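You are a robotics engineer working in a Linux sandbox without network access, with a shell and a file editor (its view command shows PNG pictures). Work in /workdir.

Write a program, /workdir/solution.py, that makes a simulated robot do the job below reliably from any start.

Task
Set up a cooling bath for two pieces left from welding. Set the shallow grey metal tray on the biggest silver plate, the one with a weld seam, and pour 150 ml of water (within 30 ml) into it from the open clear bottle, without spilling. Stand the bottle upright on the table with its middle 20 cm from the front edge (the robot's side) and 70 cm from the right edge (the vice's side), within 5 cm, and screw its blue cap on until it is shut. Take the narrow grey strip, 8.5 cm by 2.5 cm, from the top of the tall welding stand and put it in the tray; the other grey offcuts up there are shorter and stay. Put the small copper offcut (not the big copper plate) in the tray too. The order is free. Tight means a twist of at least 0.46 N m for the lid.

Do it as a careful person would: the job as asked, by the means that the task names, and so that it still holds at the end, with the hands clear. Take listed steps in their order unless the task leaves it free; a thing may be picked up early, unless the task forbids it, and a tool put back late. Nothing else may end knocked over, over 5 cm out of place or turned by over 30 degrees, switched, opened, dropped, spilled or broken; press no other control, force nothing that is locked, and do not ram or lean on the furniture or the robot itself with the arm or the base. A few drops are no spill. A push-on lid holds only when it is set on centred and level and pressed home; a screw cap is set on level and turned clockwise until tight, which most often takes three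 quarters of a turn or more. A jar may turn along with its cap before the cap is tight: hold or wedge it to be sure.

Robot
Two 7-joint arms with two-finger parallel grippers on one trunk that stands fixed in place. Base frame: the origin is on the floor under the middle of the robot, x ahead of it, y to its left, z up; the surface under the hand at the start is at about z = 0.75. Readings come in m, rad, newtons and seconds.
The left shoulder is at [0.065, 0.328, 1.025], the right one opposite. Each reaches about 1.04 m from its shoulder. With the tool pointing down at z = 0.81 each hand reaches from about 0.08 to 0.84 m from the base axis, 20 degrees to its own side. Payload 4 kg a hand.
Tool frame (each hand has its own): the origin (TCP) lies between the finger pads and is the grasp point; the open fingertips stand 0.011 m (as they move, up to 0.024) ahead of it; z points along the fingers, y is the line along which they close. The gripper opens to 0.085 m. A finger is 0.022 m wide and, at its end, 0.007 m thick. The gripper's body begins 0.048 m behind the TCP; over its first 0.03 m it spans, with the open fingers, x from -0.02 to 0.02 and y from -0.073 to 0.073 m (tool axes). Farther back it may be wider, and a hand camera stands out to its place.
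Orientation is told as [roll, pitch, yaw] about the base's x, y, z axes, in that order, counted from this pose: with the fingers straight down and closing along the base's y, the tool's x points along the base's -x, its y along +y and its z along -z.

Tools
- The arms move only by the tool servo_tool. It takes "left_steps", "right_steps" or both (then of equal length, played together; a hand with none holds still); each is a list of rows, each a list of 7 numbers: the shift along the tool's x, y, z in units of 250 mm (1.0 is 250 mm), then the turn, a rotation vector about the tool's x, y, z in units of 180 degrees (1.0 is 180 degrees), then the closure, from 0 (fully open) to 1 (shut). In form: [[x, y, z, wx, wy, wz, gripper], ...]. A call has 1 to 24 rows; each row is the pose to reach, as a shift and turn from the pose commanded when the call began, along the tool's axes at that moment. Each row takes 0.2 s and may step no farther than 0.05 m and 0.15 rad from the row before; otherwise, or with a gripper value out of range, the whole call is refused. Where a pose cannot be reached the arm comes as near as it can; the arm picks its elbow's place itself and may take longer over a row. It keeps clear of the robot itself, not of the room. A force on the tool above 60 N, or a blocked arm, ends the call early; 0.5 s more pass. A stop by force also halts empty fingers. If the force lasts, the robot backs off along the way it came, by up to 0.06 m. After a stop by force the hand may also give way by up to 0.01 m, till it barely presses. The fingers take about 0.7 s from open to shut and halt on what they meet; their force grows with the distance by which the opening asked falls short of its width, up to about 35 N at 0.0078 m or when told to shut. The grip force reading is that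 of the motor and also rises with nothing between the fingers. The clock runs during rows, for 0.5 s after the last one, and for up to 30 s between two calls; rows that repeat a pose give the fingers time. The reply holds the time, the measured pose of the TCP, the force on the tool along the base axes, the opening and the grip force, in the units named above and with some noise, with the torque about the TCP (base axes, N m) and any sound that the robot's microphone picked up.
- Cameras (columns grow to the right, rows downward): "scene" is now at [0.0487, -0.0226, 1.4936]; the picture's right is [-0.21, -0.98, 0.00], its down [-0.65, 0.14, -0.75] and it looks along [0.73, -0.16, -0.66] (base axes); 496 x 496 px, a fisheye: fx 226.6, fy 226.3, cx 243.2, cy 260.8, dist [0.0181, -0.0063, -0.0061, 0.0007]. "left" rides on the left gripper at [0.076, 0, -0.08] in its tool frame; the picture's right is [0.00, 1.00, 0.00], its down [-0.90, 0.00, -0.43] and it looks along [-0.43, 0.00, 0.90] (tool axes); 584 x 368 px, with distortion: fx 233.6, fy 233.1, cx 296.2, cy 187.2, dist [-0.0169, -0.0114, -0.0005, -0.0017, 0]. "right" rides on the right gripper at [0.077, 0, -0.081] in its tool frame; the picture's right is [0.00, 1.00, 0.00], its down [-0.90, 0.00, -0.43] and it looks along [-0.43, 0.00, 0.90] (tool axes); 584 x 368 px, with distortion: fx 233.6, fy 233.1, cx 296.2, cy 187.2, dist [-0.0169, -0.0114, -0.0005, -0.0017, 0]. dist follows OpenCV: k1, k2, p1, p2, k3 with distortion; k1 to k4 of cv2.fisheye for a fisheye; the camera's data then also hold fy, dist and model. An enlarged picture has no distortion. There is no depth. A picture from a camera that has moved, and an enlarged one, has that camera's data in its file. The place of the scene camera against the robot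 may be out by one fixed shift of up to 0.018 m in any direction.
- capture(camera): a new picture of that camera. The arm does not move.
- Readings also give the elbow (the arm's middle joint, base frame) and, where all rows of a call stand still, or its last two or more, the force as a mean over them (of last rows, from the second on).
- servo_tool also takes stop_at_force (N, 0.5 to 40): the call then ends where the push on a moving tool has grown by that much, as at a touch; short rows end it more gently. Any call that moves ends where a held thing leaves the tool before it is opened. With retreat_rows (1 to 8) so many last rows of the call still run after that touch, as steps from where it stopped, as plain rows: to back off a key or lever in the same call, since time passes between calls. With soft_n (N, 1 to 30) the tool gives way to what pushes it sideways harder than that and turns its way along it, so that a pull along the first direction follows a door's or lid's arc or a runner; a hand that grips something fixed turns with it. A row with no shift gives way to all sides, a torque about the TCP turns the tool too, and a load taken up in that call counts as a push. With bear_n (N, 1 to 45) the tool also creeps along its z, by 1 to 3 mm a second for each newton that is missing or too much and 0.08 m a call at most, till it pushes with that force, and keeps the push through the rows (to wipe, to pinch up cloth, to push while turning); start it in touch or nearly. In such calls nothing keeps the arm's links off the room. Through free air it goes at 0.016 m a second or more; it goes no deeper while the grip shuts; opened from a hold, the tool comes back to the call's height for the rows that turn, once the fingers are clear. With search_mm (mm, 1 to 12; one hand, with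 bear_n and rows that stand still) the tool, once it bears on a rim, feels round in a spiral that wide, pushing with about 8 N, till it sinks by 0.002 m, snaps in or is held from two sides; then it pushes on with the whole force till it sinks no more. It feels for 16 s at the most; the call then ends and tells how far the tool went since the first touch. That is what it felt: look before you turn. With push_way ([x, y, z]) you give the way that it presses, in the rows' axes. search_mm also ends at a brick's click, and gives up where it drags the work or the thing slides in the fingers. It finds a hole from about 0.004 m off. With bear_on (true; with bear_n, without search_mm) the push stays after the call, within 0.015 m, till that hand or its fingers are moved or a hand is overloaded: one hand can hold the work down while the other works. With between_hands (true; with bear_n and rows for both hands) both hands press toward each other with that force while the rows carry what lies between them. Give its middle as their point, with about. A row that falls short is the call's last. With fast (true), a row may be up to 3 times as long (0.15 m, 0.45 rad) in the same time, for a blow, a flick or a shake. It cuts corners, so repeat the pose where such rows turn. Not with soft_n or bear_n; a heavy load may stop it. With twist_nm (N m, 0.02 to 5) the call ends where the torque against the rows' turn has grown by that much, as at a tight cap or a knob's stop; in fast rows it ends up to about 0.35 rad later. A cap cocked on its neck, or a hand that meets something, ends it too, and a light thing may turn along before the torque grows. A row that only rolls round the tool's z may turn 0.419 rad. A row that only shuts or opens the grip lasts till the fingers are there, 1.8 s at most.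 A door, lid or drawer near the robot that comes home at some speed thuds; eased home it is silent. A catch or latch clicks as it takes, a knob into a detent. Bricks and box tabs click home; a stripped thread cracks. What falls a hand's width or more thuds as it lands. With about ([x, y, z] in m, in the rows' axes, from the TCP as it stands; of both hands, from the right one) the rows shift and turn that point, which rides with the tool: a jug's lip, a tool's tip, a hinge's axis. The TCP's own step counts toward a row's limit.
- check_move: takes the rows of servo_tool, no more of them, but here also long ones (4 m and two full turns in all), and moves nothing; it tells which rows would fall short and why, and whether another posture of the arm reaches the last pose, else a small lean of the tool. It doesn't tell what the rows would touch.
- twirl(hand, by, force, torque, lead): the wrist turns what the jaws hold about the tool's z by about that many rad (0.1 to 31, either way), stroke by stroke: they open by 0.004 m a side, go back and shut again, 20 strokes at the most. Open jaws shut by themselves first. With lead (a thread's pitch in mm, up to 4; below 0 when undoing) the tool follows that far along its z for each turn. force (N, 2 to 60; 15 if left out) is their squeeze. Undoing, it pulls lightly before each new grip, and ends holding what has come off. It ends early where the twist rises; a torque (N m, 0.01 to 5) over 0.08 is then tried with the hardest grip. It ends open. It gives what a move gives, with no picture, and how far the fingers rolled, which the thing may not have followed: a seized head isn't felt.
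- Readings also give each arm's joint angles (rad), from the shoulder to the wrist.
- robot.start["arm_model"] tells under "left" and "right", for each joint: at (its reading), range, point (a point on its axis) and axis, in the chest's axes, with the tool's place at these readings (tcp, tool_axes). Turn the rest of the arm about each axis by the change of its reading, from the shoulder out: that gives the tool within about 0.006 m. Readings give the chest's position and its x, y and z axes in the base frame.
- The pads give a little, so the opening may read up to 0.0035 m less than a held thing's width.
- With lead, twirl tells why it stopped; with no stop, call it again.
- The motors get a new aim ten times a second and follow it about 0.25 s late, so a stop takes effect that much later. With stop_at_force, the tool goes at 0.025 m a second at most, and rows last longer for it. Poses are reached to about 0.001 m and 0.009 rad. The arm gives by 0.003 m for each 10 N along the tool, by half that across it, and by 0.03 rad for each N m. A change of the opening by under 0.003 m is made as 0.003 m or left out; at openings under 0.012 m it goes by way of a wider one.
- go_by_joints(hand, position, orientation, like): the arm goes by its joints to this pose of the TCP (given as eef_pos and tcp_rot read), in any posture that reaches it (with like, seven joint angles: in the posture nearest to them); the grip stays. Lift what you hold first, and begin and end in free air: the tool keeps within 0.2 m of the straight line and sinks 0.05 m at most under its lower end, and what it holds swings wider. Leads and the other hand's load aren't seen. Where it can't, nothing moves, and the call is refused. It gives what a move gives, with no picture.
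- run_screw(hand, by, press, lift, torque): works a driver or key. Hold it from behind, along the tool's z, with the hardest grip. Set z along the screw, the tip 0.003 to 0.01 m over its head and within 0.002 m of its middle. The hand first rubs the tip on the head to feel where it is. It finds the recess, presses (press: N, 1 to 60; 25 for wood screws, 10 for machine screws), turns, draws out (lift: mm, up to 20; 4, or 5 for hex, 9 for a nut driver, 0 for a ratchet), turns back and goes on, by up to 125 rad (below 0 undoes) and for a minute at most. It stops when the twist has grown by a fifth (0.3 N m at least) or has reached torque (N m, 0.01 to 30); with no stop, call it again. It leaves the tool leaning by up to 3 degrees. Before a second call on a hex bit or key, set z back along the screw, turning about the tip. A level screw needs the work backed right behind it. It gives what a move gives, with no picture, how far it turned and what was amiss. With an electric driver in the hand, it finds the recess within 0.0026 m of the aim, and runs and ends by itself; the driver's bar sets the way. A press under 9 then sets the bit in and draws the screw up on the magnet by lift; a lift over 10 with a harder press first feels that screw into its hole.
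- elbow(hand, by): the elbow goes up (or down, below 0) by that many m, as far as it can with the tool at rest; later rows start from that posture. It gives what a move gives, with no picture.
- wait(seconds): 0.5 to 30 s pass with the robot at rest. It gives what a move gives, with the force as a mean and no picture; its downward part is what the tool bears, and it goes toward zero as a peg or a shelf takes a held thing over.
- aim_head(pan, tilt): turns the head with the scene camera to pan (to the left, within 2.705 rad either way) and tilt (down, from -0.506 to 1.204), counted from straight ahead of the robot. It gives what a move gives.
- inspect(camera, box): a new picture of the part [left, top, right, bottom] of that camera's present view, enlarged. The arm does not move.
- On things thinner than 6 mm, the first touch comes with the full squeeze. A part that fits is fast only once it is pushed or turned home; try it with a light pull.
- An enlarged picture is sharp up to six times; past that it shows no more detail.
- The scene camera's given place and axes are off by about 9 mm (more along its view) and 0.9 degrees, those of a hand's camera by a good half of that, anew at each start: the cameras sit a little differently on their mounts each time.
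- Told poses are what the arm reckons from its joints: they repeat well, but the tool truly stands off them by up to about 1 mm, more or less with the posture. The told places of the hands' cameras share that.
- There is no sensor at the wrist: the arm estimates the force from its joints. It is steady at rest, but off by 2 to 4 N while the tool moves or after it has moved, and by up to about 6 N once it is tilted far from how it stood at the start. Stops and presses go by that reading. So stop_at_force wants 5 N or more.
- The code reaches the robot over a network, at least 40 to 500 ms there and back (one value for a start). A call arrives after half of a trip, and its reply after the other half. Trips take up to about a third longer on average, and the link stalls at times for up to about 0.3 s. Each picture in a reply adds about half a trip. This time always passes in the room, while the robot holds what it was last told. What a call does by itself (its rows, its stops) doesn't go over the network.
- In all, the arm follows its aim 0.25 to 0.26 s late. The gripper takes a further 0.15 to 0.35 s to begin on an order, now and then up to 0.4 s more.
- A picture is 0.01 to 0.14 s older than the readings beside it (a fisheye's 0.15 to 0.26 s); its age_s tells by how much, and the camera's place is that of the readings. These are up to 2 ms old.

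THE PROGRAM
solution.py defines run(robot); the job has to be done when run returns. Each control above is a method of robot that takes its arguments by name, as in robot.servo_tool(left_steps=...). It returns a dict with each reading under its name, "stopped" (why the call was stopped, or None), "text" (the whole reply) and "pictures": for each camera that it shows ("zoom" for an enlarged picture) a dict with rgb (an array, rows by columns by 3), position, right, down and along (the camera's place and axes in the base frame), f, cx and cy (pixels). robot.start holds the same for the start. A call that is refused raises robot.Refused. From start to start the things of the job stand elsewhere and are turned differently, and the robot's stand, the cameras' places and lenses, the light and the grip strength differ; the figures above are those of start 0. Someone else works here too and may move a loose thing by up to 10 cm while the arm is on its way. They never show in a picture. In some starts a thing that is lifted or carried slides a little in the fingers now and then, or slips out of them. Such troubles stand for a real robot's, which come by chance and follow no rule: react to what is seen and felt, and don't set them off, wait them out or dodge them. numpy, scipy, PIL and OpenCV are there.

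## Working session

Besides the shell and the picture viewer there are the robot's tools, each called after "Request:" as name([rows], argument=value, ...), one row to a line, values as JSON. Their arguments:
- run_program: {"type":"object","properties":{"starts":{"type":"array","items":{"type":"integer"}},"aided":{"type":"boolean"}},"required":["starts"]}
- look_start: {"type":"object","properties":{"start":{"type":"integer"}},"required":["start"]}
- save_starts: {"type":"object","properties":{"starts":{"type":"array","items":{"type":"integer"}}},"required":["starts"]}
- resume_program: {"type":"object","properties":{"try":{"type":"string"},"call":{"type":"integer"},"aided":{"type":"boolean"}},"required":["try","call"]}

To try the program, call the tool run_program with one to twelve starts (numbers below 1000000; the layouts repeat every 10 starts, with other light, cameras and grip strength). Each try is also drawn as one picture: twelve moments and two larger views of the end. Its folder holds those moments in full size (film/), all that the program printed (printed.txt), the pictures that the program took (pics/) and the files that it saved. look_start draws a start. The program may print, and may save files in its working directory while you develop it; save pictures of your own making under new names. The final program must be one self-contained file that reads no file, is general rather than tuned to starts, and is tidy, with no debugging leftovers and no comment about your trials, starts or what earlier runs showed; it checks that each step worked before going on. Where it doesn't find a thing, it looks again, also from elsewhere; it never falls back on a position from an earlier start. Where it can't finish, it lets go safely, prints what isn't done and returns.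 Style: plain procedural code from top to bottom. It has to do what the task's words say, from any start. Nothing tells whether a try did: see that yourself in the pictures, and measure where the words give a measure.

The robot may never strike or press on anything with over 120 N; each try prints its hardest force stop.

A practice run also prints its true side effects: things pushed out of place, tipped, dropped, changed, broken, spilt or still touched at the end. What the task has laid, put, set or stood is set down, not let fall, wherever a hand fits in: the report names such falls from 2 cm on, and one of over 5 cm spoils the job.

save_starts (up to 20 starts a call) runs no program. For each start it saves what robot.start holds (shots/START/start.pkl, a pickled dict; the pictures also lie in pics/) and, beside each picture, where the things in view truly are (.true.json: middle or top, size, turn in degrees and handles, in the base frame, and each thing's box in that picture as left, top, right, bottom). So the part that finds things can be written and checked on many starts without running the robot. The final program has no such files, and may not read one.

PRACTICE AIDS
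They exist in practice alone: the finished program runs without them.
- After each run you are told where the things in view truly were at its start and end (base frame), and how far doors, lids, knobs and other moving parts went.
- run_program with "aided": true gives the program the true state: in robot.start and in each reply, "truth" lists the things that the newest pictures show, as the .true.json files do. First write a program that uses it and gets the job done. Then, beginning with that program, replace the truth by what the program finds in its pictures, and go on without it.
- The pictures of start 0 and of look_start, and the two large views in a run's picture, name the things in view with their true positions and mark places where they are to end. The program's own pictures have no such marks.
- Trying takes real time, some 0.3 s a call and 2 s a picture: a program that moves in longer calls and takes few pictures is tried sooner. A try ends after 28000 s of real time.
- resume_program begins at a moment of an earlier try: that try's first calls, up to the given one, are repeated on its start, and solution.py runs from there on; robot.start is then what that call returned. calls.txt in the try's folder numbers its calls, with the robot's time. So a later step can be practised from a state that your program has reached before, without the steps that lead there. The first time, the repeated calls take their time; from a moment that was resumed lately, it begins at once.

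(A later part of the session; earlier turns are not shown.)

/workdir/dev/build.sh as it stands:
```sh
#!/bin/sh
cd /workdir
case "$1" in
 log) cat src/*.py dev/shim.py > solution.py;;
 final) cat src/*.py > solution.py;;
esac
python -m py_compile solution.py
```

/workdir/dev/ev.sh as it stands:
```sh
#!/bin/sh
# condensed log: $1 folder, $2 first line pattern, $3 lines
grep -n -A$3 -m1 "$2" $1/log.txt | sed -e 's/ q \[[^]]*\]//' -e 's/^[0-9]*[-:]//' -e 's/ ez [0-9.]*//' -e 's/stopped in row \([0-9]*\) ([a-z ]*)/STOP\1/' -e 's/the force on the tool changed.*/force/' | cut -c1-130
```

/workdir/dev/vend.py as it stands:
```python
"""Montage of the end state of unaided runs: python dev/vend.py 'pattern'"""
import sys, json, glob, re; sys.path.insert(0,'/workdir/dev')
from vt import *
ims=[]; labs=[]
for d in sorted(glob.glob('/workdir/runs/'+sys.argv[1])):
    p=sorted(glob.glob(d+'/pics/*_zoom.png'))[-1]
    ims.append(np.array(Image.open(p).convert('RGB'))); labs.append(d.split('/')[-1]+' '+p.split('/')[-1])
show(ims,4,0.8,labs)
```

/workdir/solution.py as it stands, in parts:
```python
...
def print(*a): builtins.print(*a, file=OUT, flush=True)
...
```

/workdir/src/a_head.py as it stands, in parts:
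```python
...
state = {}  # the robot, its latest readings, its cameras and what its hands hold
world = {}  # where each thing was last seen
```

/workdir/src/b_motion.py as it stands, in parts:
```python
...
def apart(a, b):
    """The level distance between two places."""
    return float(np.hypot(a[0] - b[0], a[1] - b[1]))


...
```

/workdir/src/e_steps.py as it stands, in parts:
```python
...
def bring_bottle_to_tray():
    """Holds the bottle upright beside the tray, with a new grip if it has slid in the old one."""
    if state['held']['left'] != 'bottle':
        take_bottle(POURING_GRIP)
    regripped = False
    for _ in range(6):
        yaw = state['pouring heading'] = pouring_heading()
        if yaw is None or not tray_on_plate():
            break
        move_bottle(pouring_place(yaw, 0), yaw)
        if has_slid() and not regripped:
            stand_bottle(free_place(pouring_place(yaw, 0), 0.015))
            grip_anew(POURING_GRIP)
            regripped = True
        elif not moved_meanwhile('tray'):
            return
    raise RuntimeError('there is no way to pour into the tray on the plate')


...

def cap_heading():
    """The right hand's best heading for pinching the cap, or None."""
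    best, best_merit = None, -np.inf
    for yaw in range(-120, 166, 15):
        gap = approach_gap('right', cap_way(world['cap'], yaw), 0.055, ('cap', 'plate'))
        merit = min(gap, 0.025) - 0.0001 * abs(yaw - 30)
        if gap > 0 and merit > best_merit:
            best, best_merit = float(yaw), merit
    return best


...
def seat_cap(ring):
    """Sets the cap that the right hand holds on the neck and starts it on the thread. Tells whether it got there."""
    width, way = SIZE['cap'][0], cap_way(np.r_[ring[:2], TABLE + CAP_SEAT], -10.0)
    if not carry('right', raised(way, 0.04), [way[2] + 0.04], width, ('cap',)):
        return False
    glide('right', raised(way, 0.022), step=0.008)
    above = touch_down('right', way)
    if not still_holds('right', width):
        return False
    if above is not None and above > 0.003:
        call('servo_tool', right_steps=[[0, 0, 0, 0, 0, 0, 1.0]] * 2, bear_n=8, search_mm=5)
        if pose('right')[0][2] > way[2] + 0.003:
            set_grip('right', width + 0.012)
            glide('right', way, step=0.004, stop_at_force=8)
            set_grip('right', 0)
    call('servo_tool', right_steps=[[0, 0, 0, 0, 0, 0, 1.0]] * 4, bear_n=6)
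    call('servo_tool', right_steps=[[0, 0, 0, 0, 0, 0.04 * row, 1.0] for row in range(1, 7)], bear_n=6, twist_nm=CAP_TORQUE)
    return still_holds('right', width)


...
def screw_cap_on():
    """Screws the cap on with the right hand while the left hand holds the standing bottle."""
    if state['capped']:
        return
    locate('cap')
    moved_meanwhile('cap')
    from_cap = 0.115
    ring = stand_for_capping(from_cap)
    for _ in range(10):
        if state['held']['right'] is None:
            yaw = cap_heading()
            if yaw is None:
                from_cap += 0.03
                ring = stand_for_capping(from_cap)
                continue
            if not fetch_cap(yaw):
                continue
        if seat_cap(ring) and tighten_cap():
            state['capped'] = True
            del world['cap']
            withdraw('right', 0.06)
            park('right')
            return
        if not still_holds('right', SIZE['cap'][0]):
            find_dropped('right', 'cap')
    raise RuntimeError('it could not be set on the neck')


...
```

```bash
cd /workdir && export OMP_NUM_THREADS=1; python - <<'E'
p='src/e_steps.py'; s=open(p).read()
def rep(a,b):
    global s
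    assert s.count(a)==1,a
    s=s.replace(a,b)
rep('''def cap_heading():
''','''def cap_heading(*ignore):
''')
rep("0.055, ('cap', 'plate'))","0.055, ('cap', 'plate', 'tools', *ignore))")
rep("[way[2] + 0.04], width, ('cap',)):","[way[2] + 0.04], width, ('cap', 'tools')):")
rep('''    for _ in range(10):
        if state['held']['right'] is None:
            yaw = cap_heading()
            if yaw is None:
                from_cap += 0.03
''','''    for _ in range(6):
        if state['held']['right'] is None:
            if cap_heading('bottle', 'arm') is None:
                raise RuntimeError('there is no room for the hand at the cap')
            yaw = cap_heading()
            if yaw is None:
                from_cap = max(from_cap, apart(world['cap'], world['bottle'])) + 0.03
''')
open(p,'w').write(s)
E
sh dev/ev.sh runs/030_start97 ">> find_dropped" 70 | grep -v "^   neck" | cut -c1-170
```

```text
>> find_dropped ['right', 'cap']
75 194.8 servo r 1 [0.4823, -0.2888, 1.0259] [-47.8  -0.1] w 0.0497 Fz -1.6  
>> search ['cap']
76 197.5 servo r 8 [0.3801, -0.5006, 1.1001] [0.3 0.2] w 0.0497 Fz 0.2  
>> search_table ['cap']
79 201.6 servo r 5 [0.4396, -0.3142, 1.0588] [29.7 -0.3] w 0.0497 Fz -0.9  
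   find#13 cap [('s', 29), ('s', 30), ('r', 31), ('r', 32)] [0.5818, -0.262, 0.75, 0.0] err mm [-0.2  2.   0. ] yaw 0.0 cpu 0.1
82 205.5 servo r 5 [0.3796, -0.5009, 1.1003] [0.1 0.1] w 0.0497 Fz 0.8  
>> fetch_cap [30.0]
83 207.8 servo r 1 [0.3796, -0.4997, 1.1005] [0.1 0.3] w 0.0547 Fz 0.5  
84 211.6 servo r 13 [0.5642, -0.2723, 0.8501] [29.7 -0.2] w 0.0547 Fz 1.0  
   find#14 cap [('r', 33), ('r', 34)] [0.5811, -0.2633, 0.75, 0.0] err mm [-0.9  0.7  0. ] yaw 0.0 cpu 0.1
87 214.5 servo r 2 [0.5815, -0.2636, 0.8004] [30.2  0. ] w 0.0547 Fz 1.8  
88 216.6 servo r 5 [0.5801, -0.2637, 0.7766] [30.2  0. ] w 0.0547 Fz 0.7  
89 218.9 servo r 1 [0.5805, -0.2634, 0.7771] [30.2  0.1] w 0.0372 Fz 1.0  
   truth 220.9 cap [0.583, -0.263, 0.787] -68.0 179
90 220.9 servo r 5 [0.5815, -0.263, 0.8062] [29.7  0. ] w 0.0372 Fz -0.9  
<< fetch_cap True
>> seat_cap []
   truth 227.1 cap [0.45, -0.199, 1.007] -107.0 179
91 227.1 servo r 23 [0.4485, -0.1984, 1.0261] [-9.9 -0.5] w 0.0372 Fz -1.1  
   truth 228.7 cap [0.45, -0.2, 0.988] -107.0 180
92 228.7 servo r 3 [0.4487, -0.1992, 1.0071] [-9.9  0.1] w 0.0372 Fz 1.2  
>> touch_down ['right']
   truth 231.6 cap [0.45, -0.199, 0.976] -107.0 179
93 231.6 servo r 19 [0.4487, -0.1986, 0.995] [-9.9  0.2] w 0.0372 Fz 1.0 STOP10: force
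94 233.4 servo r 13 [0.4488, -0.1985, 0.995] [-9.8  0.4] w 0.0372 Fz 1.2 STOP4: force
<< touch_down 0.0097
   truth 251.0 cap [0.447, -0.204, 0.976] -108.0 180
95 251.0 servo r 2 [0.4453, -0.203, 0.9952] [-10.3   0.7] w 0.0372 Fz 7.8  ['the right tool went since the first touch: [-0.0036, 
96 253.1 servo r 1 [0.4452, -0.203, 0.9951] [-10.3   0.7] w 0.0504 Fz 1.3  
97 254.7 servo r 3 [0.4461, -0.1981, 0.981] [-9.8 -0.2] w 0.0504 Fz -0.2  
   truth 256.5 cap [0.448, -0.199, 0.976] -109.0 180
98 256.5 servo r 1 [0.4463, -0.1986, 0.9809] [-9.8 -0.5] w 0.0367 Fz -0.2  
99 258.3 servo r 4 [0.4466, -0.1984, 0.9808] [-9.8 -0.4] w 0.0367 Fz 5.4  
100 260.5 servo r 6 [0.4464, -0.1979, 0.9807] [-52.8   0. ] w 0.0367 Fz 4.7  
<< seat_cap True
>> tighten_cap []
101 312.5 twirl r 0 [0.4479, -0.1984, 0.9807] [-86.   -0.5] w 0.0547 Fz 1.0  ['fingers rolled: 10.001', 'strokes: 5']
102 363.9 twirl r 0 [0.448, -0.1988, 0.9805] [-118.6   -0.3] w 0.0547 Fz 1.2  ['fingers rolled: 10.001', 'strokes: 5']
103 365.6 servo r 1 [0.448, -0.1988, 0.9804] [-118.6   -0.2] w 0.0367 Fz 1.1  
   truth 368.4 cap [0.448, -0.199, 1.017] 142.0 180
104 368.4 servo r 9 [0.4475, -0.1984, 1.0209] [-118.6   -0. ] w 0.0367 Fz -0.4  
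<< tighten_cap False
>> seat_cap []
   truth 374.7 cap [0.45, -0.197, 1.021] -111.0 180
105 374.7 servo r 24 [0.4502, -0.1971, 1.0249] [-11.4   0. ] w 0.0367 Fz -0.4  
   truth 375.9 cap [0.449, -0.199, 1.02] -110.0 180
106 375.9 servo r 1 [0.4489, -0.199, 1.0246] [-10.1  -0.1] w 0.0367 Fz -0.5  
   truth 377.6 cap [0.448, -0.199, 1.003] -110.0 180
107 377.6 servo r 3 [0.448, -0.1981, 1.0074] [-10.1  -0.1] w 0.0367 Fz 1.1  
>> touch_down ['right']
   truth 382.0 cap [0.448, -0.199, 0.976] -110.0 180
108 382.0 servo r 19 [0.4482, -0.1986, 0.9804] [-10.1  -0.1] w 0.0367 Fz 0.2 STOP18: force
<< touch_down -0.0049
109 383.8 servo r 4 [0.4484, -0.1984, 0.9803] [-10.1  -0.1] w 0.0367 Fz 5.8  
110 386.2 servo r 6 [0.4492, -0.1993, 0.9803] [-53.2   0. ] w 0.0367 Fz 6.4  
<< seat_cap True
>> tighten_cap []
   truth 437.8 cap [0.447, -0.196, 0.976] -5.0 180
111 437.8 twirl r 0 [0.4474, -0.1978, 0.9804] [-86.   -0.3] w 0.0547 Fz 0.4  ['fingers rolled: 10.001', 'strokes: 5']
   truth 488.7 cap [0.448, -0.199, 0.976] 142.0 180
112 488.7 twirl r 0 [0.449, -0.1972, 0.9796] [-118.9   -0.5] w 0.0547 Fz 0.9  ['fingers rolled: 10.001', 'strokes: 5']
113 491.0 servo r 1 [0.4491, -0.1972, 0.9796] [-118.9   -0.5] w 0.0367 Fz 0.9  
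   truth 493.8 cap [0.448, -0.199, 1.016] 142.0 179
114 493.8 servo r 9 [0.4486, -0.1974, 1.0194] [-118.9   -0.8] w 0.0367 Fz 0.6  
<< tighten_cap False
END {'table': [0.2498, -0.8983, 0.75, 0.0636], 'bottle': [0.4487, -0.1977, 0.75, 0.0], 'tray': [0.3888, 0.2566, 0.75, 148.5], 'pla
```

```bash
cd /workdir && export OMP_NUM_THREADS=1; python dev/fake.py | tail -1; python dev/fake.py slip "list(range(3,100,5))" | cut -c1-300;  python dev/fake.py shift "list(range(3,150,5))" | cut -c1-300
```

```text
bad 0 of 10
bad 0 of 20
bad 0 of 30
```

```bash
cd /workdir && sh dev/build.sh final && cp solution.py /tmp/final_v2.py && rm -rf /tmp/src_v2 && cp -r src /tmp/src_v2 && wc -l solution.py && grep -n "print\|open(\|truth\|pickle" solution.py; python -m pyflakes solution.py 2>&1 | head; python - <<'E'
import ast,re
s=open('/workdir/solution.py').read(); t=ast.parse(s)
for n in t.body:
    names=[n.name] if isinstance(n,ast.FunctionDef) else [x.id for tg in getattr(n,'targets',[]) for x in ast.walk(tg) if isinstance(x,ast.Name)]
    for name in names:
        if len(re.findall(r'\b'+name+r'\b',s))<2: print('unused',name)
print(max(len(l) for l in s.split('\n')))
E
```

```text
1871 solution.py
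1839:            print('The %s hand could not be taken clear: %s.' % (hand, trouble))
1854:    print('\n'.join(undone))
python3.13: No module named pyflakes
142
```

Request:
run_program(starts=[3100,3211,3322,3433,3544,3655,3766,3877,3988,4099,4202,4316])

```text
start 3100: the program ran to its end; ended at 483 s after 236 calls; force stops 0; side effects: none; picture: runs/031_start3100/film.png
truly, at the start (base frame, m): sample tray middle [0.374, 0.015, 0.765], turned -153.0 degrees; welded sample plate middle [0.542, -0.24, 0.753], turned -111.0 degrees; water bottle middle [0.356, -0.188, 0.859], turned 102.0 degrees; welding table middle [0.947, -0.126, 0.375], turned -90.0 degrees; run-off strip middle [0.622, 0.297, 1.161], turned -90.0 degrees; copper offcut middle [0.233, -0.048, 0.752], turned -21.0 degrees; stainless shim middle [0.617, 0.375, 1.161], turned -76.0 degrees; air valve middle [0.44, 0.441, 0.814], turned to 0.0 degrees (shut 0.0, open 90.0); steel offcut middle [0.715, 0.307, 1.162], turned -86.0 degrees; lid middle [0.42, -0.32, 0.758], turned -90.0 degrees; jig lever middle [0.33, 0.551, 0.819], turned to 0.0 degrees (shut 0.0, open 90.0); steel offcut middle [0.775, 0.314, 1.161], turned -88.0 degrees; scouring pad middle [0.56, -0.39, 0.761]
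truly, at the end (base frame, m): sample tray middle [0.541, -0.239, 0.771], turned -111.0 degrees; welded sample plate middle [0.542, -0.24, 0.753], turned -111.0 degrees; water bottle middle [0.4, -0.2, 0.859], turned 100.0 degrees; welding table middle [0.947, -0.126, 0.375], turned -90.0 degrees; stainless shim middle [0.617, 0.375, 1.161], turned -76.0 degrees; lid middle [0.4, -0.2, 0.964], turned -53.0 degrees; air valve middle [0.44, 0.441, 0.814], turned to 0.0 degrees (shut 0.0, open 90.0); jig lever middle [0.33, 0.551, 0.819], turned to 0.0 degrees (shut 0.0, open 90.0); steel offcut middle [0.715, 0.307, 1.162], turned -86.0 degrees; marker pen middle [0.54, -0.57, 0.759], turned -75.0 degrees; scouring pad middle [0.56, -0.39, 0.761]; steel offcut middle [0.775, 0.314, 1.161], turned -88.0 degrees; steel block middle [0.66, -0.39, 0.775], turned -85.0 degrees
truly, parts that move: air valve turns from 0 (shut) to 90 (open) degrees: 0 at the start, 0 to 0 on the way, 0 at the end; jig lever turns from 0 (shut) to 90 (open) degrees: 0 at the start, 0 to 0 on the way, 0 at the end; vice screw handle turns from 0 (shut) to 2448 (open) degrees: 0 at the start, 0 to 0 on the way, 0 at the end; vice jaw slides from 0 (shut) to 34 (open) mm: 0 at the start, 0 to 0 on the way, 0 at the end

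start 3211: the program ran to its end; ended at 481 s after 220 calls; force stops 0; side effects: none; picture: runs/031_start3211/film.png
truly, at the start (base frame, m): sample tray middle [0.331, 0.083, 0.765], turned 64.0 degrees; welded sample plate middle [0.695, -0.24, 0.753], turned 89.0 degrees; water bottle middle [0.39, -0.207, 0.859], turned -127.0 degrees; welding table middle [0.997, -0.126, 0.375], turned -90.0 degrees; run-off strip middle [0.672, 0.297, 1.161], turned -90.0 degrees; copper offcut middle [0.282, -0.067, 0.752], turned -12.0 degrees; stainless shim middle [0.667, 0.375, 1.161], turned -76.0 degrees; air valve middle [0.49, 0.441, 0.814], turned to 0.0 degrees (shut 0.0, open 90.0); jig lever middle [0.38, 0.551, 0.819], turned to 0.0 degrees (shut 0.0, open 90.0); lid middle [0.47, -0.32, 0.758], turned -90.0 degrees; steel offcut middle [0.765, 0.307, 1.162], turned -86.0 degrees; scouring pad middle [0.61, -0.39, 0.761]
truly, at the end (base frame, m): sample tray middle [0.696, -0.238, 0.771], turned 89.0 degrees; welded sample plate middle [0.695, -0.24, 0.753], turned 89.0 degrees; water bottle middle [0.451, -0.2, 0.859], turned -129.0 degrees; welding table middle [0.997, -0.126, 0.375], turned -90.0 degrees; stainless shim middle [0.667, 0.375, 1.161], turned -76.0 degrees; lid middle [0.451, -0.2, 0.963], turned 53.0 degrees; air valve middle [0.49, 0.441, 0.814], turned to 0.0 degrees (shut 0.0, open 90.0); jig lever middle [0.38, 0.551, 0.819], turned to 0.0 degrees (shut 0.0, open 90.0); marker pen middle [0.59, -0.57, 0.759], turned -75.0 degrees; steel offcut middle [0.765, 0.307, 1.162], turned -86.0 degrees; scouring pad middle [0.61, -0.39, 0.761]
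truly, parts that move: air valve turns from 0 (shut) to 90 (open) degrees: 0 at the start, 0 to 0 on the way, 0 at the end; jig lever turns from 0 (shut) to 90 (open) degrees: 0 at the start, 0 to 0 on the way, 0 at the end; vice screw handle turns from 0 (shut) to 2448 (open) degrees: 0 at the start, 0 to 0 on the way, 0 at the end; vice jaw slides from 0 (shut) to 34 (open) mm: 0 at the start, 0 to 0 on the way, 0 at the end; locating dowel slides from 0 (shut) to 12 (open) mm: 0 at the start, 0 to 0 on the way, 0 at the end

start 3322: the program ran to its end; ended at 457 s after 216 calls; force stops 0; side effects: none; picture: runs/031_start3322/film.png
truly, at the start (base frame, m): sample tray middle [0.373, 0.271, 0.765], turned 2.0 degrees; welded sample plate middle [0.564, -0.179, 0.753], turned -3.0 degrees; water bottle middle [0.344, 0.033, 0.859], turned 4.0 degrees; welding table middle [0.947, -0.076, 0.375], turned -90.0 degrees; run-off strip middle [0.622, 0.347, 1.161], turned -90.0 degrees; copper offcut middle [0.319, -0.071, 0.752], turned -34.0 degrees; stainless shim middle [0.617, 0.425, 1.161], turned -76.0 degrees; steel offcut middle [0.715, 0.357, 1.162], turned -86.0 degrees; air valve middle [0.44, 0.491, 0.814], turned to 0.0 degrees (shut 0.0, open 90.0); lid middle [0.42, -0.27, 0.758], turned -90.0 degrees; steel offcut middle [0.775, 0.364, 1.161], turned -88.0 degrees; jig lever middle [0.33, 0.601, 0.819], turned to 0.0 degrees (shut 0.0, open 90.0); scouring pad middle [0.56, -0.34, 0.761]; marker pen middle [0.54, -0.52, 0.759], turned -75.0 degrees
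truly, at the end (base frame, m): sample tray middle [0.563, -0.179, 0.771], turned -2.0 degrees; welded sample plate middle [0.564, -0.179, 0.753], turned -3.0 degrees; water bottle middle [0.403, -0.152, 0.859], turned 10.0 degrees; welding table middle [0.947, -0.076, 0.375], turned -90.0 degrees; stainless shim middle [0.617, 0.425, 1.161], turned -76.0 degrees; air valve middle [0.44, 0.491, 0.814], turned to 0.0 degrees (shut 0.0, open 90.0); steel offcut middle [0.715, 0.357, 1.162], turned -86.0 degrees; lid middle [0.403, -0.152, 0.964], turned 50.0 degrees; marker pen middle [0.54, -0.52, 0.759], turned -75.0 degrees; jig lever middle [0.33, 0.601, 0.819], turned to 0.0 degrees (shut 0.0, open 90.0); scouring pad middle [0.56, -0.34, 0.761]; steel offcut middle [0.775, 0.364, 1.161], turned -88.0 degrees; vice screw handle middle [0.534, -0.779, 0.816], turned to 0.0 degrees (shut 0.0, open 2448.0); vice jaw middle [0.603, -0.76, 0.822], slid to 0.0 (shut 0.0, open 0.034)
truly, parts that move: air valve turns from 0 (shut) to 90 (open) degrees: 0 at the start, 0 to 0 on the way, 0 at the end; jig lever turns from 0 (shut) to 90 (open) degrees: 0 at the start, 0 to 0 on the way, 0 at the end; vice screw handle turns from 0 (shut) to 2448 (open) degrees: 0 at the start, 0 to 0 on the way, 0 at the end; vice jaw slides from 0 (shut) to 34 (open) mm: 0 at the start, 0 to 0 on the way, 0 at the end

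start 3433: the program ran to its end; ended at 521 s after 226 calls; force stops 0; side effects: none; picture: runs/031_start3433/film.png
truly, at the start (base frame, m): sample tray middle [0.284, 0.214, 0.765], turned -165.0 degrees; welded sample plate middle [0.649, -0.229, 0.753], turned 155.0 degrees; water bottle middle [0.408, -0.153, 0.859], turned 16.0 degrees; welding table middle [0.947, -0.176, 0.375], turned -90.0 degrees; run-off strip middle [0.622, 0.247, 1.161], turned -90.0 degrees; copper offcut middle [0.428, 0.072, 0.752], turned 59.0 degrees; stainless shim middle [0.617, 0.325, 1.161], turned -76.0 degrees; air valve middle [0.44, 0.391, 0.814], turned to 0.0 degrees (shut 0.0, open 90.0); steel offcut middle [0.715, 0.257, 1.162], turned -86.0 degrees; jig lever middle [0.33, 0.501, 0.819], turned to 0.0 degrees (shut 0.0, open 90.0); lid middle [0.42, -0.37, 0.758], turned -90.0 degrees; steel offcut middle [0.775, 0.264, 1.161], turned -88.0 degrees; scouring pad middle [0.56, -0.44, 0.761]
truly, at the end (base frame, m): sample tray middle [0.65, -0.229, 0.771], turned 154.0 degrees; welded sample plate middle [0.649, -0.229, 0.753], turned 155.0 degrees; water bottle middle [0.403, -0.249, 0.859], turned 16.0 degrees; welding table middle [0.947, -0.176, 0.375], turned -90.0 degrees; stainless shim middle [0.617, 0.325, 1.161], turned -76.0 degrees; lid middle [0.403, -0.249, 0.963], turned 50.0 degrees; air valve middle [0.44, 0.391, 0.814], turned to 0.0 degrees (shut 0.0, open 90.0); jig lever middle [0.33, 0.501, 0.819], turned to 0.0 degrees (shut 0.0, open 90.0); steel offcut middle [0.715, 0.257, 1.162], turned -86.0 degrees; scouring pad middle [0.56, -0.44, 0.761]; marker pen middle [0.54, -0.62, 0.759], turned -75.0 degrees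; steel block middle [0.66, -0.44, 0.775], turned -85.0 degrees; steel offcut middle [0.775, 0.264, 1.161], turned -88.0 degrees
truly, parts that move: air valve turns from 0 (shut) to 90 (open) degrees: 0 at the start, 0 to 0 on the way, 0 at the end; jig lever turns from 0 (shut) to 90 (open) degrees: 0 at the start, 0 to 0 on the way, 0 at the end; vice screw handle turns from 0 (shut) to 2448 (open) degrees: 0 at the start, 0 to 0 on the way, 0 at the end; vice jaw slides from 0 (shut) to 34 (open) mm: 0 at the start, 0 to 0 on the way, 0 at the end

start 3544: the program ran to its end; ended at 567 s after 257 calls; force stops 0; side effects: none; picture: runs/031_start3544/film.png
truly, at the start (base frame, m): sample tray middle [0.271, 0.131, 0.765], turned 52.0 degrees; welded sample plate middle [0.673, -0.181, 0.753], turned 100.0 degrees; water bottle middle [0.243, -0.073, 0.859], turned 21.0 degrees; welding table middle [0.947, -0.126, 0.375], turned -90.0 degrees; run-off strip middle [0.622, 0.297, 1.161], turned -90.0 degrees; copper offcut middle [0.357, -0.322, 0.752], turned 9.0 degrees; stainless shim middle [0.617, 0.375, 1.161], turned -76.0 degrees; air valve middle [0.44, 0.441, 0.814], turned to 0.0 degrees (shut 0.0, open 90.0); steel offcut middle [0.715, 0.307, 1.162], turned -86.0 degrees; lid middle [0.42, -0.32, 0.758], turned -90.0 degrees; jig lever middle [0.33, 0.551, 0.819], turned to 0.0 degrees (shut 0.0, open 90.0); steel offcut middle [0.775, 0.314, 1.161], turned -88.0 degrees; scouring pad middle [0.56, -0.39, 0.761]
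truly, at the end (base frame, m): sample tray middle [0.671, -0.179, 0.771], turned 100.0 degrees; welded sample plate middle [0.673, -0.181, 0.753], turned 100.0 degrees; water bottle middle [0.4, -0.196, 0.859], turned 31.0 degrees; welding table middle [0.947, -0.126, 0.375], turned -90.0 degrees; stainless shim middle [0.617, 0.375, 1.161], turned -76.0 degrees; lid middle [0.4, -0.196, 0.963], turned 50.0 degrees; air valve middle [0.44, 0.441, 0.814], turned to 0.0 degrees (shut 0.0, open 90.0); jig lever middle [0.33, 0.551, 0.819], turned to 0.0 degrees (shut 0.0, open 90.0); steel offcut middle [0.715, 0.307, 1.162], turned -86.0 degrees; marker pen middle [0.54, -0.57, 0.759], turned -75.0 degrees; scouring pad middle [0.56, -0.39, 0.761]; steel offcut middle [0.775, 0.314, 1.161], turned -88.0 degrees; steel block middle [0.66, -0.39, 0.775], turned -85.0 degrees
truly, parts that move: air valve turns from 0 (shut) to 90 (open) degrees: 0 at the start, 0 to 0 on the way, 0 at the end; jig lever turns from 0 (shut) to 90 (open) degrees: 0 at the start, 0 to 0 on the way, 0 at the end; vice screw handle turns from 0 (shut) to 2448 (open) degrees: 0 at the start, 0 to 0 on the way, 0 at the end; vice jaw slides from 0 (shut) to 34 (open) mm: 0 at the start, 0 to 0 on the way, 0 at the end; locating dowel slides from 0 (shut) to 12 (open) mm: 0 at the start, 0 to 0 on the way, 0 at the end

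start 3655: the program ran to its end; ended at 468 s after 235 calls; force stops 0; side effects: none; picture: runs/031_start3655/film.png
truly, at the start (base frame, m): sample tray middle [0.287, 0.083, 0.765], turned 152.0 degrees; welded sample plate middle [0.652, -0.192, 0.753], turned 84.0 degrees; water bottle middle [0.459, -0.098, 0.859], turned -99.0 degrees; welding table middle [0.947, -0.176, 0.375], turned -90.0 degrees; run-off strip middle [0.622, 0.247, 1.161], turned -90.0 degrees; copper offcut middle [0.231, -0.152, 0.752], turned 24.0 degrees; stainless shim middle [0.617, 0.325, 1.161], turned -76.0 degrees; air valve middle [0.44, 0.391, 0.814], turned to 0.0 degrees (shut 0.0, open 90.0); jig lever middle [0.33, 0.501, 0.819], turned to 0.0 degrees (shut 0.0, open 90.0); lid middle [0.42, -0.37, 0.758], turned -90.0 degrees; steel offcut middle [0.775, 0.264, 1.161], turned -88.0 degrees; scouring pad middle [0.56, -0.44, 0.761]
truly, at the end (base frame, m): sample tray middle [0.653, -0.193, 0.771], turned 84.0 degrees; welded sample plate middle [0.652, -0.192, 0.753], turned 84.0 degrees; water bottle middle [0.4, -0.247, 0.859], turned -111.0 degrees; welding table middle [0.947, -0.176, 0.375], turned -90.0 degrees; stainless shim middle [0.617, 0.325, 1.161], turned -76.0 degrees; lid middle [0.4, -0.247, 0.964], turned 54.0 degrees; air valve middle [0.44, 0.391, 0.814], turned to 0.0 degrees (shut 0.0, open 90.0); jig lever middle [0.33, 0.501, 0.819], turned to 0.0 degrees (shut 0.0, open 90.0); steel offcut middle [0.715, 0.257, 1.162], turned -86.0 degrees; scouring pad middle [0.56, -0.44, 0.761]; marker pen middle [0.54, -0.62, 0.759], turned -75.0 degrees; steel block middle [0.66, -0.44, 0.775], turned -85.0 degrees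; steel offcut middle [0.775, 0.264, 1.161], turned -88.0 degrees
truly, parts that move: air valve turns from 0 (shut) to 90 (open) degrees: 0 at the start, 0 to 0 on the way, 0 at the end; jig lever turns from 0 (shut) to 90 (open) degrees: 0 at the start, 0 to 0 on the way, 0 at the end; vice screw handle turns from 0 (shut) to 2448 (open) degrees: 0 at the start, 0 to 0 on the way, 0 at the end; vice jaw slides from 0 (shut) to 34 (open) mm: 0 at the start, 0 to 0 on the way, 0 at the end

start 3766: the program ran to its end; ended at 564 s after 219 calls; force stops 0; side effects: none; picture: runs/031_start3766/film.png
truly, at the start (base frame, m): sample tray middle [0.425, 0.283, 0.765], turned 17.0 degrees; welded sample plate middle [0.651, -0.136, 0.753], turned 83.0 degrees; water bottle middle [0.452, -0.023, 0.859], turned 168.0 degrees; welding table middle [0.947, -0.076, 0.375], turned -90.0 degrees; run-off strip middle [0.622, 0.347, 1.161], turned -90.0 degrees; copper offcut middle [0.263, -0.108, 0.752], turned -178.0 degrees; stainless shim middle [0.617, 0.425, 1.161], turned -76.0 degrees; steel offcut middle [0.715, 0.357, 1.162], turned -86.0 degrees; air valve middle [0.44, 0.491, 0.814], turned to 0.0 degrees (shut 0.0, open 90.0); lid middle [0.42, -0.27, 0.758], turned -90.0 degrees; steel offcut middle [0.775, 0.364, 1.161], turned -88.0 degrees; jig lever middle [0.33, 0.601, 0.819], turned to 0.0 degrees (shut 0.0, open 90.0); scouring pad middle [0.56, -0.34, 0.761]; marker pen middle [0.54, -0.52, 0.759], turned -75.0 degrees
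truly, at the end (base frame, m): sample tray middle [0.65, -0.133, 0.771], turned -98.0 degrees; welded sample plate middle [0.651, -0.136, 0.753], turned 82.0 degrees; water bottle middle [0.398, -0.148, 0.859], turned 161.0 degrees; welding table middle [0.947, -0.076, 0.375], turned -90.0 degrees; stainless shim middle [0.617, 0.425, 1.161], turned -76.0 degrees; air valve middle [0.44, 0.491, 0.814], turned to 0.0 degrees (shut 0.0, open 90.0); steel offcut middle [0.715, 0.357, 1.162], turned -86.0 degrees; lid middle [0.398, -0.148, 0.964], turned 53.0 degrees; marker pen middle [0.54, -0.52, 0.759], turned -75.0 degrees; jig lever middle [0.33, 0.601, 0.819], turned to 0.0 degrees (shut 0.0, open 90.0); scouring pad middle [0.56, -0.34, 0.761]; steel offcut middle [0.775, 0.364, 1.161], turned -88.0 degrees; vice screw handle middle [0.534, -0.779, 0.816], turned to 0.0 degrees (shut 0.0, open 2448.0); vice jaw middle [0.603, -0.76, 0.822], slid to 0.0 (shut 0.0, open 0.034)
truly, parts that move: air valve turns from 0 (shut) to 90 (open) degrees: 0 at the start, 0 to 0 on the way, 0 at the end; jig lever turns from 0 (shut) to 90 (open) degrees: 0 at the start, 0 to 0 on the way, 0 at the end; vice screw handle turns from 0 (shut) to 2448 (open) degrees: 0 at the start, 0 to 0 on the way, 0 at the end; vice jaw slides from 0 (shut) to 34 (open) mm: 0 at the start, 0 to 0 on the way, 0 at the end

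start 3877: the program ran to its end; ended at 553 s after 236 calls; force stops 0; side effects: none; picture: runs/031_start3877/film.png
truly, at the start (base frame, m): sample tray middle [0.39, 0.253, 0.765], turned -31.0 degrees; welded sample plate middle [0.609, -0.144, 0.753], turned 29.0 degrees; water bottle middle [0.442, -0.023, 0.859], turned -8.0 degrees; welding table middle [0.997, -0.126, 0.375], turned -90.0 degrees; run-off strip middle [0.672, 0.297, 1.161], turned -90.0 degrees; copper offcut middle [0.276, -0.237, 0.752], turned -54.0 degrees; stainless shim middle [0.667, 0.375, 1.161], turned -76.0 degrees; air valve middle [0.49, 0.441, 0.814], turned to 0.0 degrees (shut 0.0, open 90.0); jig lever middle [0.38, 0.551, 0.819], turned to 0.0 degrees (shut 0.0, open 90.0); lid middle [0.47, -0.32, 0.758], turned -90.0 degrees; steel offcut middle [0.765, 0.307, 1.162], turned -86.0 degrees; scouring pad middle [0.61, -0.39, 0.761]
truly, at the end (base frame, m): sample tray middle [0.61, -0.143, 0.771], turned 29.0 degrees; welded sample plate middle [0.609, -0.144, 0.753], turned 29.0 degrees; water bottle middle [0.449, -0.2, 0.859], turned -28.0 degrees; welding table middle [0.997, -0.126, 0.375], turned -90.0 degrees; stainless shim middle [0.667, 0.375, 1.161], turned -76.0 degrees; lid middle [0.449, -0.2, 0.963], turned 51.0 degrees; air valve middle [0.49, 0.441, 0.814], turned to 0.0 degrees (shut 0.0, open 90.0); jig lever middle [0.38, 0.551, 0.819], turned to 0.0 degrees (shut 0.0, open 90.0); marker pen middle [0.59, -0.57, 0.759], turned -75.0 degrees; steel offcut middle [0.765, 0.307, 1.162], turned -86.0 degrees; scouring pad middle [0.61, -0.39, 0.761]
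truly, parts that move: air valve turns from 0 (shut) to 90 (open) degrees: 0 at the start, 0 to 0 on the way, 0 at the end; jig lever turns from 0 (shut) to 90 (open) degrees: 0 at the start, 0 to 0 on the way, 0 at the end; vice screw handle turns from 0 (shut) to 2448 (open) degrees: 0 at the start, 0 to 0 on the way, 0 at the end; vice jaw slides from 0 (shut) to 34 (open) mm: 0 at the start, 0 to 0 on the way, 0 at the end

start 3988: the program ran to its end; ended at 631 s after 326 calls; force stops 0; side effects: none; picture: runs/031_start3988/film.png
truly, at the start (base frame, m): sample tray middle [0.316, 0.179, 0.765], turned 126.0 degrees; welded sample plate middle [0.529, -0.193, 0.753], turned -89.0 degrees; water bottle middle [0.265, -0.069, 0.859], turned -24.0 degrees; welding table middle [0.947, -0.076, 0.375], turned -90.0 degrees; run-off strip middle [0.622, 0.347, 1.161], turned -90.0 degrees; copper offcut middle [0.227, -0.166, 0.752], turned -142.0 degrees; stainless shim middle [0.617, 0.425, 1.161], turned -76.0 degrees; steel offcut middle [0.715, 0.357, 1.162], turned -86.0 degrees; air valve middle [0.44, 0.491, 0.814], turned to 0.0 degrees (shut 0.0, open 90.0); lid middle [0.42, -0.27, 0.758], turned -90.0 degrees; steel offcut middle [0.775, 0.364, 1.161], turned -88.0 degrees; jig lever middle [0.33, 0.601, 0.819], turned to 0.0 degrees (shut 0.0, open 90.0); scouring pad middle [0.56, -0.34, 0.761]; marker pen middle [0.54, -0.52, 0.759], turned -75.0 degrees
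truly, at the end (base frame, m): sample tray middle [0.53, -0.193, 0.771], turned 91.0 degrees; welded sample plate middle [0.529, -0.193, 0.753], turned -89.0 degrees; water bottle middle [0.403, -0.15, 0.859], turned -20.0 degrees; welding table middle [0.947, -0.076, 0.375], turned -90.0 degrees; stainless shim middle [0.617, 0.425, 1.161], turned -76.0 degrees; air valve middle [0.44, 0.491, 0.814], turned to 0.0 degrees (shut 0.0, open 90.0); steel offcut middle [0.715, 0.357, 1.162], turned -86.0 degrees; lid middle [0.403, -0.15, 0.964], turned -52.0 degrees; marker pen middle [0.54, -0.52, 0.759], turned -75.0 degrees; jig lever middle [0.33, 0.601, 0.819], turned to 0.0 degrees (shut 0.0, open 90.0); scouring pad middle [0.56, -0.34, 0.761]; steel offcut middle [0.775, 0.364, 1.161], turned -88.0 degrees; vice screw handle middle [0.534, -0.779, 0.816], turned to 0.0 degrees (shut 0.0, open 2448.0); vice jaw middle [0.603, -0.76, 0.822], slid to 0.0 (shut 0.0, open 0.034)
truly, parts that move: air valve turns from 0 (shut) to 90 (open) degrees: 0 at the start, 0 to 0 on the way, 0 at the end; jig lever turns from 0 (shut) to 90 (open) degrees: 0 at the start, 0 to 0 on the way, 0 at the end; vice screw handle turns from 0 (shut) to 2448 (open) degrees: 0 at the start, 0 to 0 on the way, 0 at the end; vice jaw slides from 0 (shut) to 34 (open) mm: 0 at the start, 0 to 0 on the way, 0 at the end

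start 4099: the program ran to its end; ended at 655 s after 307 calls; force stops 0; side effects: none; picture: runs/031_start4099/film.png
truly, at the start (base frame, m): sample tray middle [0.34, 0.175, 0.765], turned 133.0 degrees; welded sample plate middle [0.663, -0.213, 0.753], turned -173.0 degrees; water bottle middle [0.452, -0.018, 0.859], turned -56.0 degrees; welding table middle [0.997, -0.126, 0.375], turned -90.0 degrees; run-off strip middle [0.672, 0.297, 1.161], turned -90.0 degrees; copper offcut middle [0.308, -0.143, 0.752], turned -90.0 degrees; stainless shim middle [0.667, 0.375, 1.161], turned -76.0 degrees; air valve middle [0.49, 0.441, 0.814], turned to 0.0 degrees (shut 0.0, open 90.0); jig lever middle [0.38, 0.551, 0.819], turned to 0.0 degrees (shut 0.0, open 90.0); lid middle [0.47, -0.32, 0.758], turned -90.0 degrees; steel offcut middle [0.765, 0.307, 1.162], turned -86.0 degrees; scouring pad middle [0.61, -0.39, 0.761]
truly, at the end (base frame, m): sample tray middle [0.665, -0.213, 0.771], turned 7.0 degrees; welded sample plate middle [0.663, -0.213, 0.753], turned -173.0 degrees; water bottle middle [0.449, -0.2, 0.859], turned -50.0 degrees; welding table middle [0.997, -0.126, 0.375], turned -90.0 degrees; stainless shim middle [0.667, 0.375, 1.161], turned -76.0 degrees; lid middle [0.449, -0.2, 0.963], turned -51.0 degrees; air valve middle [0.49, 0.441, 0.814], turned to 0.0 degrees (shut 0.0, open 90.0); jig lever middle [0.38, 0.551, 0.819], turned to 0.0 degrees (shut 0.0, open 90.0); marker pen middle [0.59, -0.57, 0.759], turned -75.0 degrees; steel offcut middle [0.765, 0.307, 1.162], turned -86.0 degrees; scouring pad middle [0.61, -0.39, 0.761]
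truly, parts that move: air valve turns from 0 (shut) to 90 (open) degrees: 0 at the start, 0 to 0 on the way, 0 at the end; jig lever turns from 0 (shut) to 90 (open) degrees: 0 at the start, 0 to 0 on the way, 0 at the end; vice screw handle turns from 0 (shut) to 2448 (open) degrees: 0 at the start, 0 to 0 on the way, 0 at the end; vice jaw slides from 0 (shut) to 34 (open) mm: 0 at the start, 0 to 0 on the way, 0 at the end; locating dowel slides from 0 (shut) to 12 (open) mm: 0 at the start, 0 to 0 on the way, 0 at the end

start 4202: the program ran to its end; ended at 565 s after 295 calls; force stops 0; side effects: none; picture: runs/031_start4202/film.png
truly, at the start (base frame, m): sample tray middle [0.373, 0.271, 0.765], turned 2.0 degrees; welded sample plate middle [0.564, -0.179, 0.753], turned -3.0 degrees; water bottle middle [0.344, 0.033, 0.859], turned 4.0 degrees; welding table middle [0.947, -0.076, 0.375], turned -90.0 degrees; run-off strip middle [0.622, 0.347, 1.161], turned -90.0 degrees; copper offcut middle [0.319, -0.071, 0.752], turned -34.0 degrees; stainless shim middle [0.617, 0.425, 1.161], turned -76.0 degrees; steel offcut middle [0.715, 0.357, 1.162], turned -86.0 degrees; air valve middle [0.44, 0.491, 0.814], turned to 0.0 degrees (shut 0.0, open 90.0); lid middle [0.42, -0.27, 0.758], turned -90.0 degrees; steel offcut middle [0.775, 0.364, 1.161], turned -88.0 degrees; jig lever middle [0.33, 0.601, 0.819], turned to 0.0 degrees (shut 0.0, open 90.0); scouring pad middle [0.56, -0.34, 0.761]; marker pen middle [0.54, -0.52, 0.759], turned -75.0 degrees
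truly, at the end (base frame, m): sample tray middle [0.565, -0.178, 0.771], turned -3.0 degrees; welded sample plate middle [0.564, -0.179, 0.753], turned -3.0 degrees; water bottle middle [0.395, -0.151, 0.859], turned 9.0 degrees; welding table middle [0.947, -0.076, 0.375], turned -90.0 degrees; stainless shim middle [0.617, 0.425, 1.161], turned -76.0 degrees; air valve middle [0.44, 0.491, 0.814], turned to 0.0 degrees (shut 0.0, open 90.0); steel offcut middle [0.715, 0.357, 1.162], turned -86.0 degrees; lid middle [0.395, -0.151, 0.964], turned -53.0 degrees; marker pen middle [0.54, -0.52, 0.759], turned -75.0 degrees; jig lever middle [0.33, 0.601, 0.819], turned to 0.0 degrees (shut 0.0, open 90.0); scouring pad middle [0.56, -0.34, 0.761]; steel offcut middle [0.775, 0.364, 1.161], turned -88.0 degrees; vice screw handle middle [0.534, -0.779, 0.816], turned to 0.0 degrees (shut 0.0, open 2448.0); vice jaw middle [0.603, -0.76, 0.822], slid to 0.0 (shut 0.0, open 0.034)
truly, parts that move: air valve turns from 0 (shut) to 90 (open) degrees: 0 at the start, 0 to 0 on the way, 0 at the end; jig lever turns from 0 (shut) to 90 (open) degrees: 0 at the start, 0 to 0 on the way, 0 at the end; vice screw handle turns from 0 (shut) to 2448 (open) degrees: 0 at the start, 0 to 0 on the way, 0 at the end; vice jaw slides from 0 (shut) to 34 (open) mm: 0 at the start, 0 to 0 on the way, 0 at the end

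start 4316: the program ran to its end; ended at 511 s after 228 calls; force stops 0; side effects: none; picture: runs/031_start4316/film.png
truly, at the start (base frame, m): sample tray middle [0.425, 0.283, 0.765], turned 17.0 degrees; welded sample plate middle [0.651, -0.136, 0.753], turned 83.0 degrees; water bottle middle [0.452, -0.023, 0.859], turned 168.0 degrees; welding table middle [0.947, -0.076, 0.375], turned -90.0 degrees; run-off strip middle [0.622, 0.347, 1.161], turned -90.0 degrees; copper offcut middle [0.263, -0.108, 0.752], turned -178.0 degrees; stainless shim middle [0.617, 0.425, 1.161], turned -76.0 degrees; steel offcut middle [0.715, 0.357, 1.162], turned -86.0 degrees; air valve middle [0.44, 0.491, 0.814], turned to 0.0 degrees (shut 0.0, open 90.0); lid middle [0.42, -0.27, 0.758], turned -90.0 degrees; steel offcut middle [0.775, 0.364, 1.161], turned -88.0 degrees; jig lever middle [0.33, 0.601, 0.819], turned to 0.0 degrees (shut 0.0, open 90.0); scouring pad middle [0.56, -0.34, 0.761]; marker pen middle [0.54, -0.52, 0.759], turned -75.0 degrees
truly, at the end (base frame, m): sample tray middle [0.648, -0.134, 0.771], turned -98.0 degrees; welded sample plate middle [0.651, -0.136, 0.753], turned 82.0 degrees; water bottle middle [0.398, -0.147, 0.859], turned 160.0 degrees; welding table middle [0.947, -0.076, 0.375], turned -90.0 degrees; stainless shim middle [0.617, 0.425, 1.161], turned -76.0 degrees; air valve middle [0.44, 0.491, 0.814], turned to 0.0 degrees (shut 0.0, open 90.0); steel offcut middle [0.715, 0.357, 1.162], turned -86.0 degrees; marker pen middle [0.54, -0.52, 0.759], turned -75.0 degrees; lid middle [0.398, -0.147, 0.964], turned 53.0 degrees; jig lever middle [0.33, 0.601, 0.819], turned to 0.0 degrees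 (shut 0.0, open 90.0); scouring pad middle [0.56, -0.34, 0.761]; steel offcut middle [0.775, 0.364, 1.161], turned -88.0 degrees; vice screw handle middle [0.534, -0.779, 0.816], turned to 0.0 degrees (shut 0.0, open 2448.0); vice jaw middle [0.603, -0.76, 0.822], slid to 0.0 (shut 0.0, open 0.034)
truly, parts that move: air valve turns from 0 (shut) to 90 (open) degrees: 0 at the start, 0 to 0 on the way, 0 at the end; jig lever turns from 0 (shut) to 90 (open) degrees: 0 at the start, 0 to 0 on the way, 0 at the end; vice screw handle turns from 0 (shut) to 2448 (open) degrees: 0 at the start, 0 to 0 on the way, 0 at the end; vice jaw slides from 0 (shut) to 34 (open) mm: 0 at the start, 0 to 0 on the way, 0 at the end
```

```bash
cd /workdir && export OMP_NUM_THREADS=1; cat runs/031_*/printed.txt; python dev/vml.py '031*' | sed 's/before.*end/end/'; python dev/vml2.py '031*' | sed -E 's/, 0\.[0-9]+\)/)/g'; cp /tmp/m.png /tmp/m1.png; python dev/vend.py '031*'
```

```text
031_start3100 end 60.6 ml 151
031_start3211 end 58.6 ml 135
031_start3322 end 50.2 ml 141
031_start3433 end 70.6 ml 153
031_start3544 end 50.6 ml 155
031_start3655 end 64.2 ml 136
031_start3766 end 50.6 ml 151
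031_start3877 end 65.0 ml 138
031_start3988 end 39.0 ml 151
031_start4099 end 70.6 ml 145
031_start4202 end 65.4 ml 147
031_start4316 end 67.8 ml 132
031_start3100 [('168', 93.4), ('193', 71.8), ('216', 61.4)] ml 153
031_start3211 [('154', 89.4), ('178', 69.4), ('202', 55.8)] ml 161
031_start3322 [('151', 72.2), ('175', 49.4), ('199', 41.8)] ml 145
031_start3433 [('166', 101.8), ('188', 81.8), ('211', 66.6)] ml 168
031_start3544 [('196', 87.4), ('219', 64.6), ('242', 57.0)] ml 145
031_start3655 [('170', 99.4), ('193', 78.6), ('216', 70.2)] ml 140
031_start3766 [('155', 86.2), ('179', 66.2), ('203', 53.4)] ml 157
031_start3877 [('175', 88.2), ('197', 68.2), ('221', 55.8)] ml 155
031_start3988 [('203', 80.2), ('228', 56.6), ('268', 50.6)] ml 141
031_start4099 [('221', 99.8), ('243', 78.6), ('281', 67.8)] ml 153
031_start4202 [('223', 100.2), ('259', 81.4), ('282', 70.6)] ml 141
031_start4316 [('163', 100.6), ('186', 78.6), ('209', 73.0)] ml 132
```

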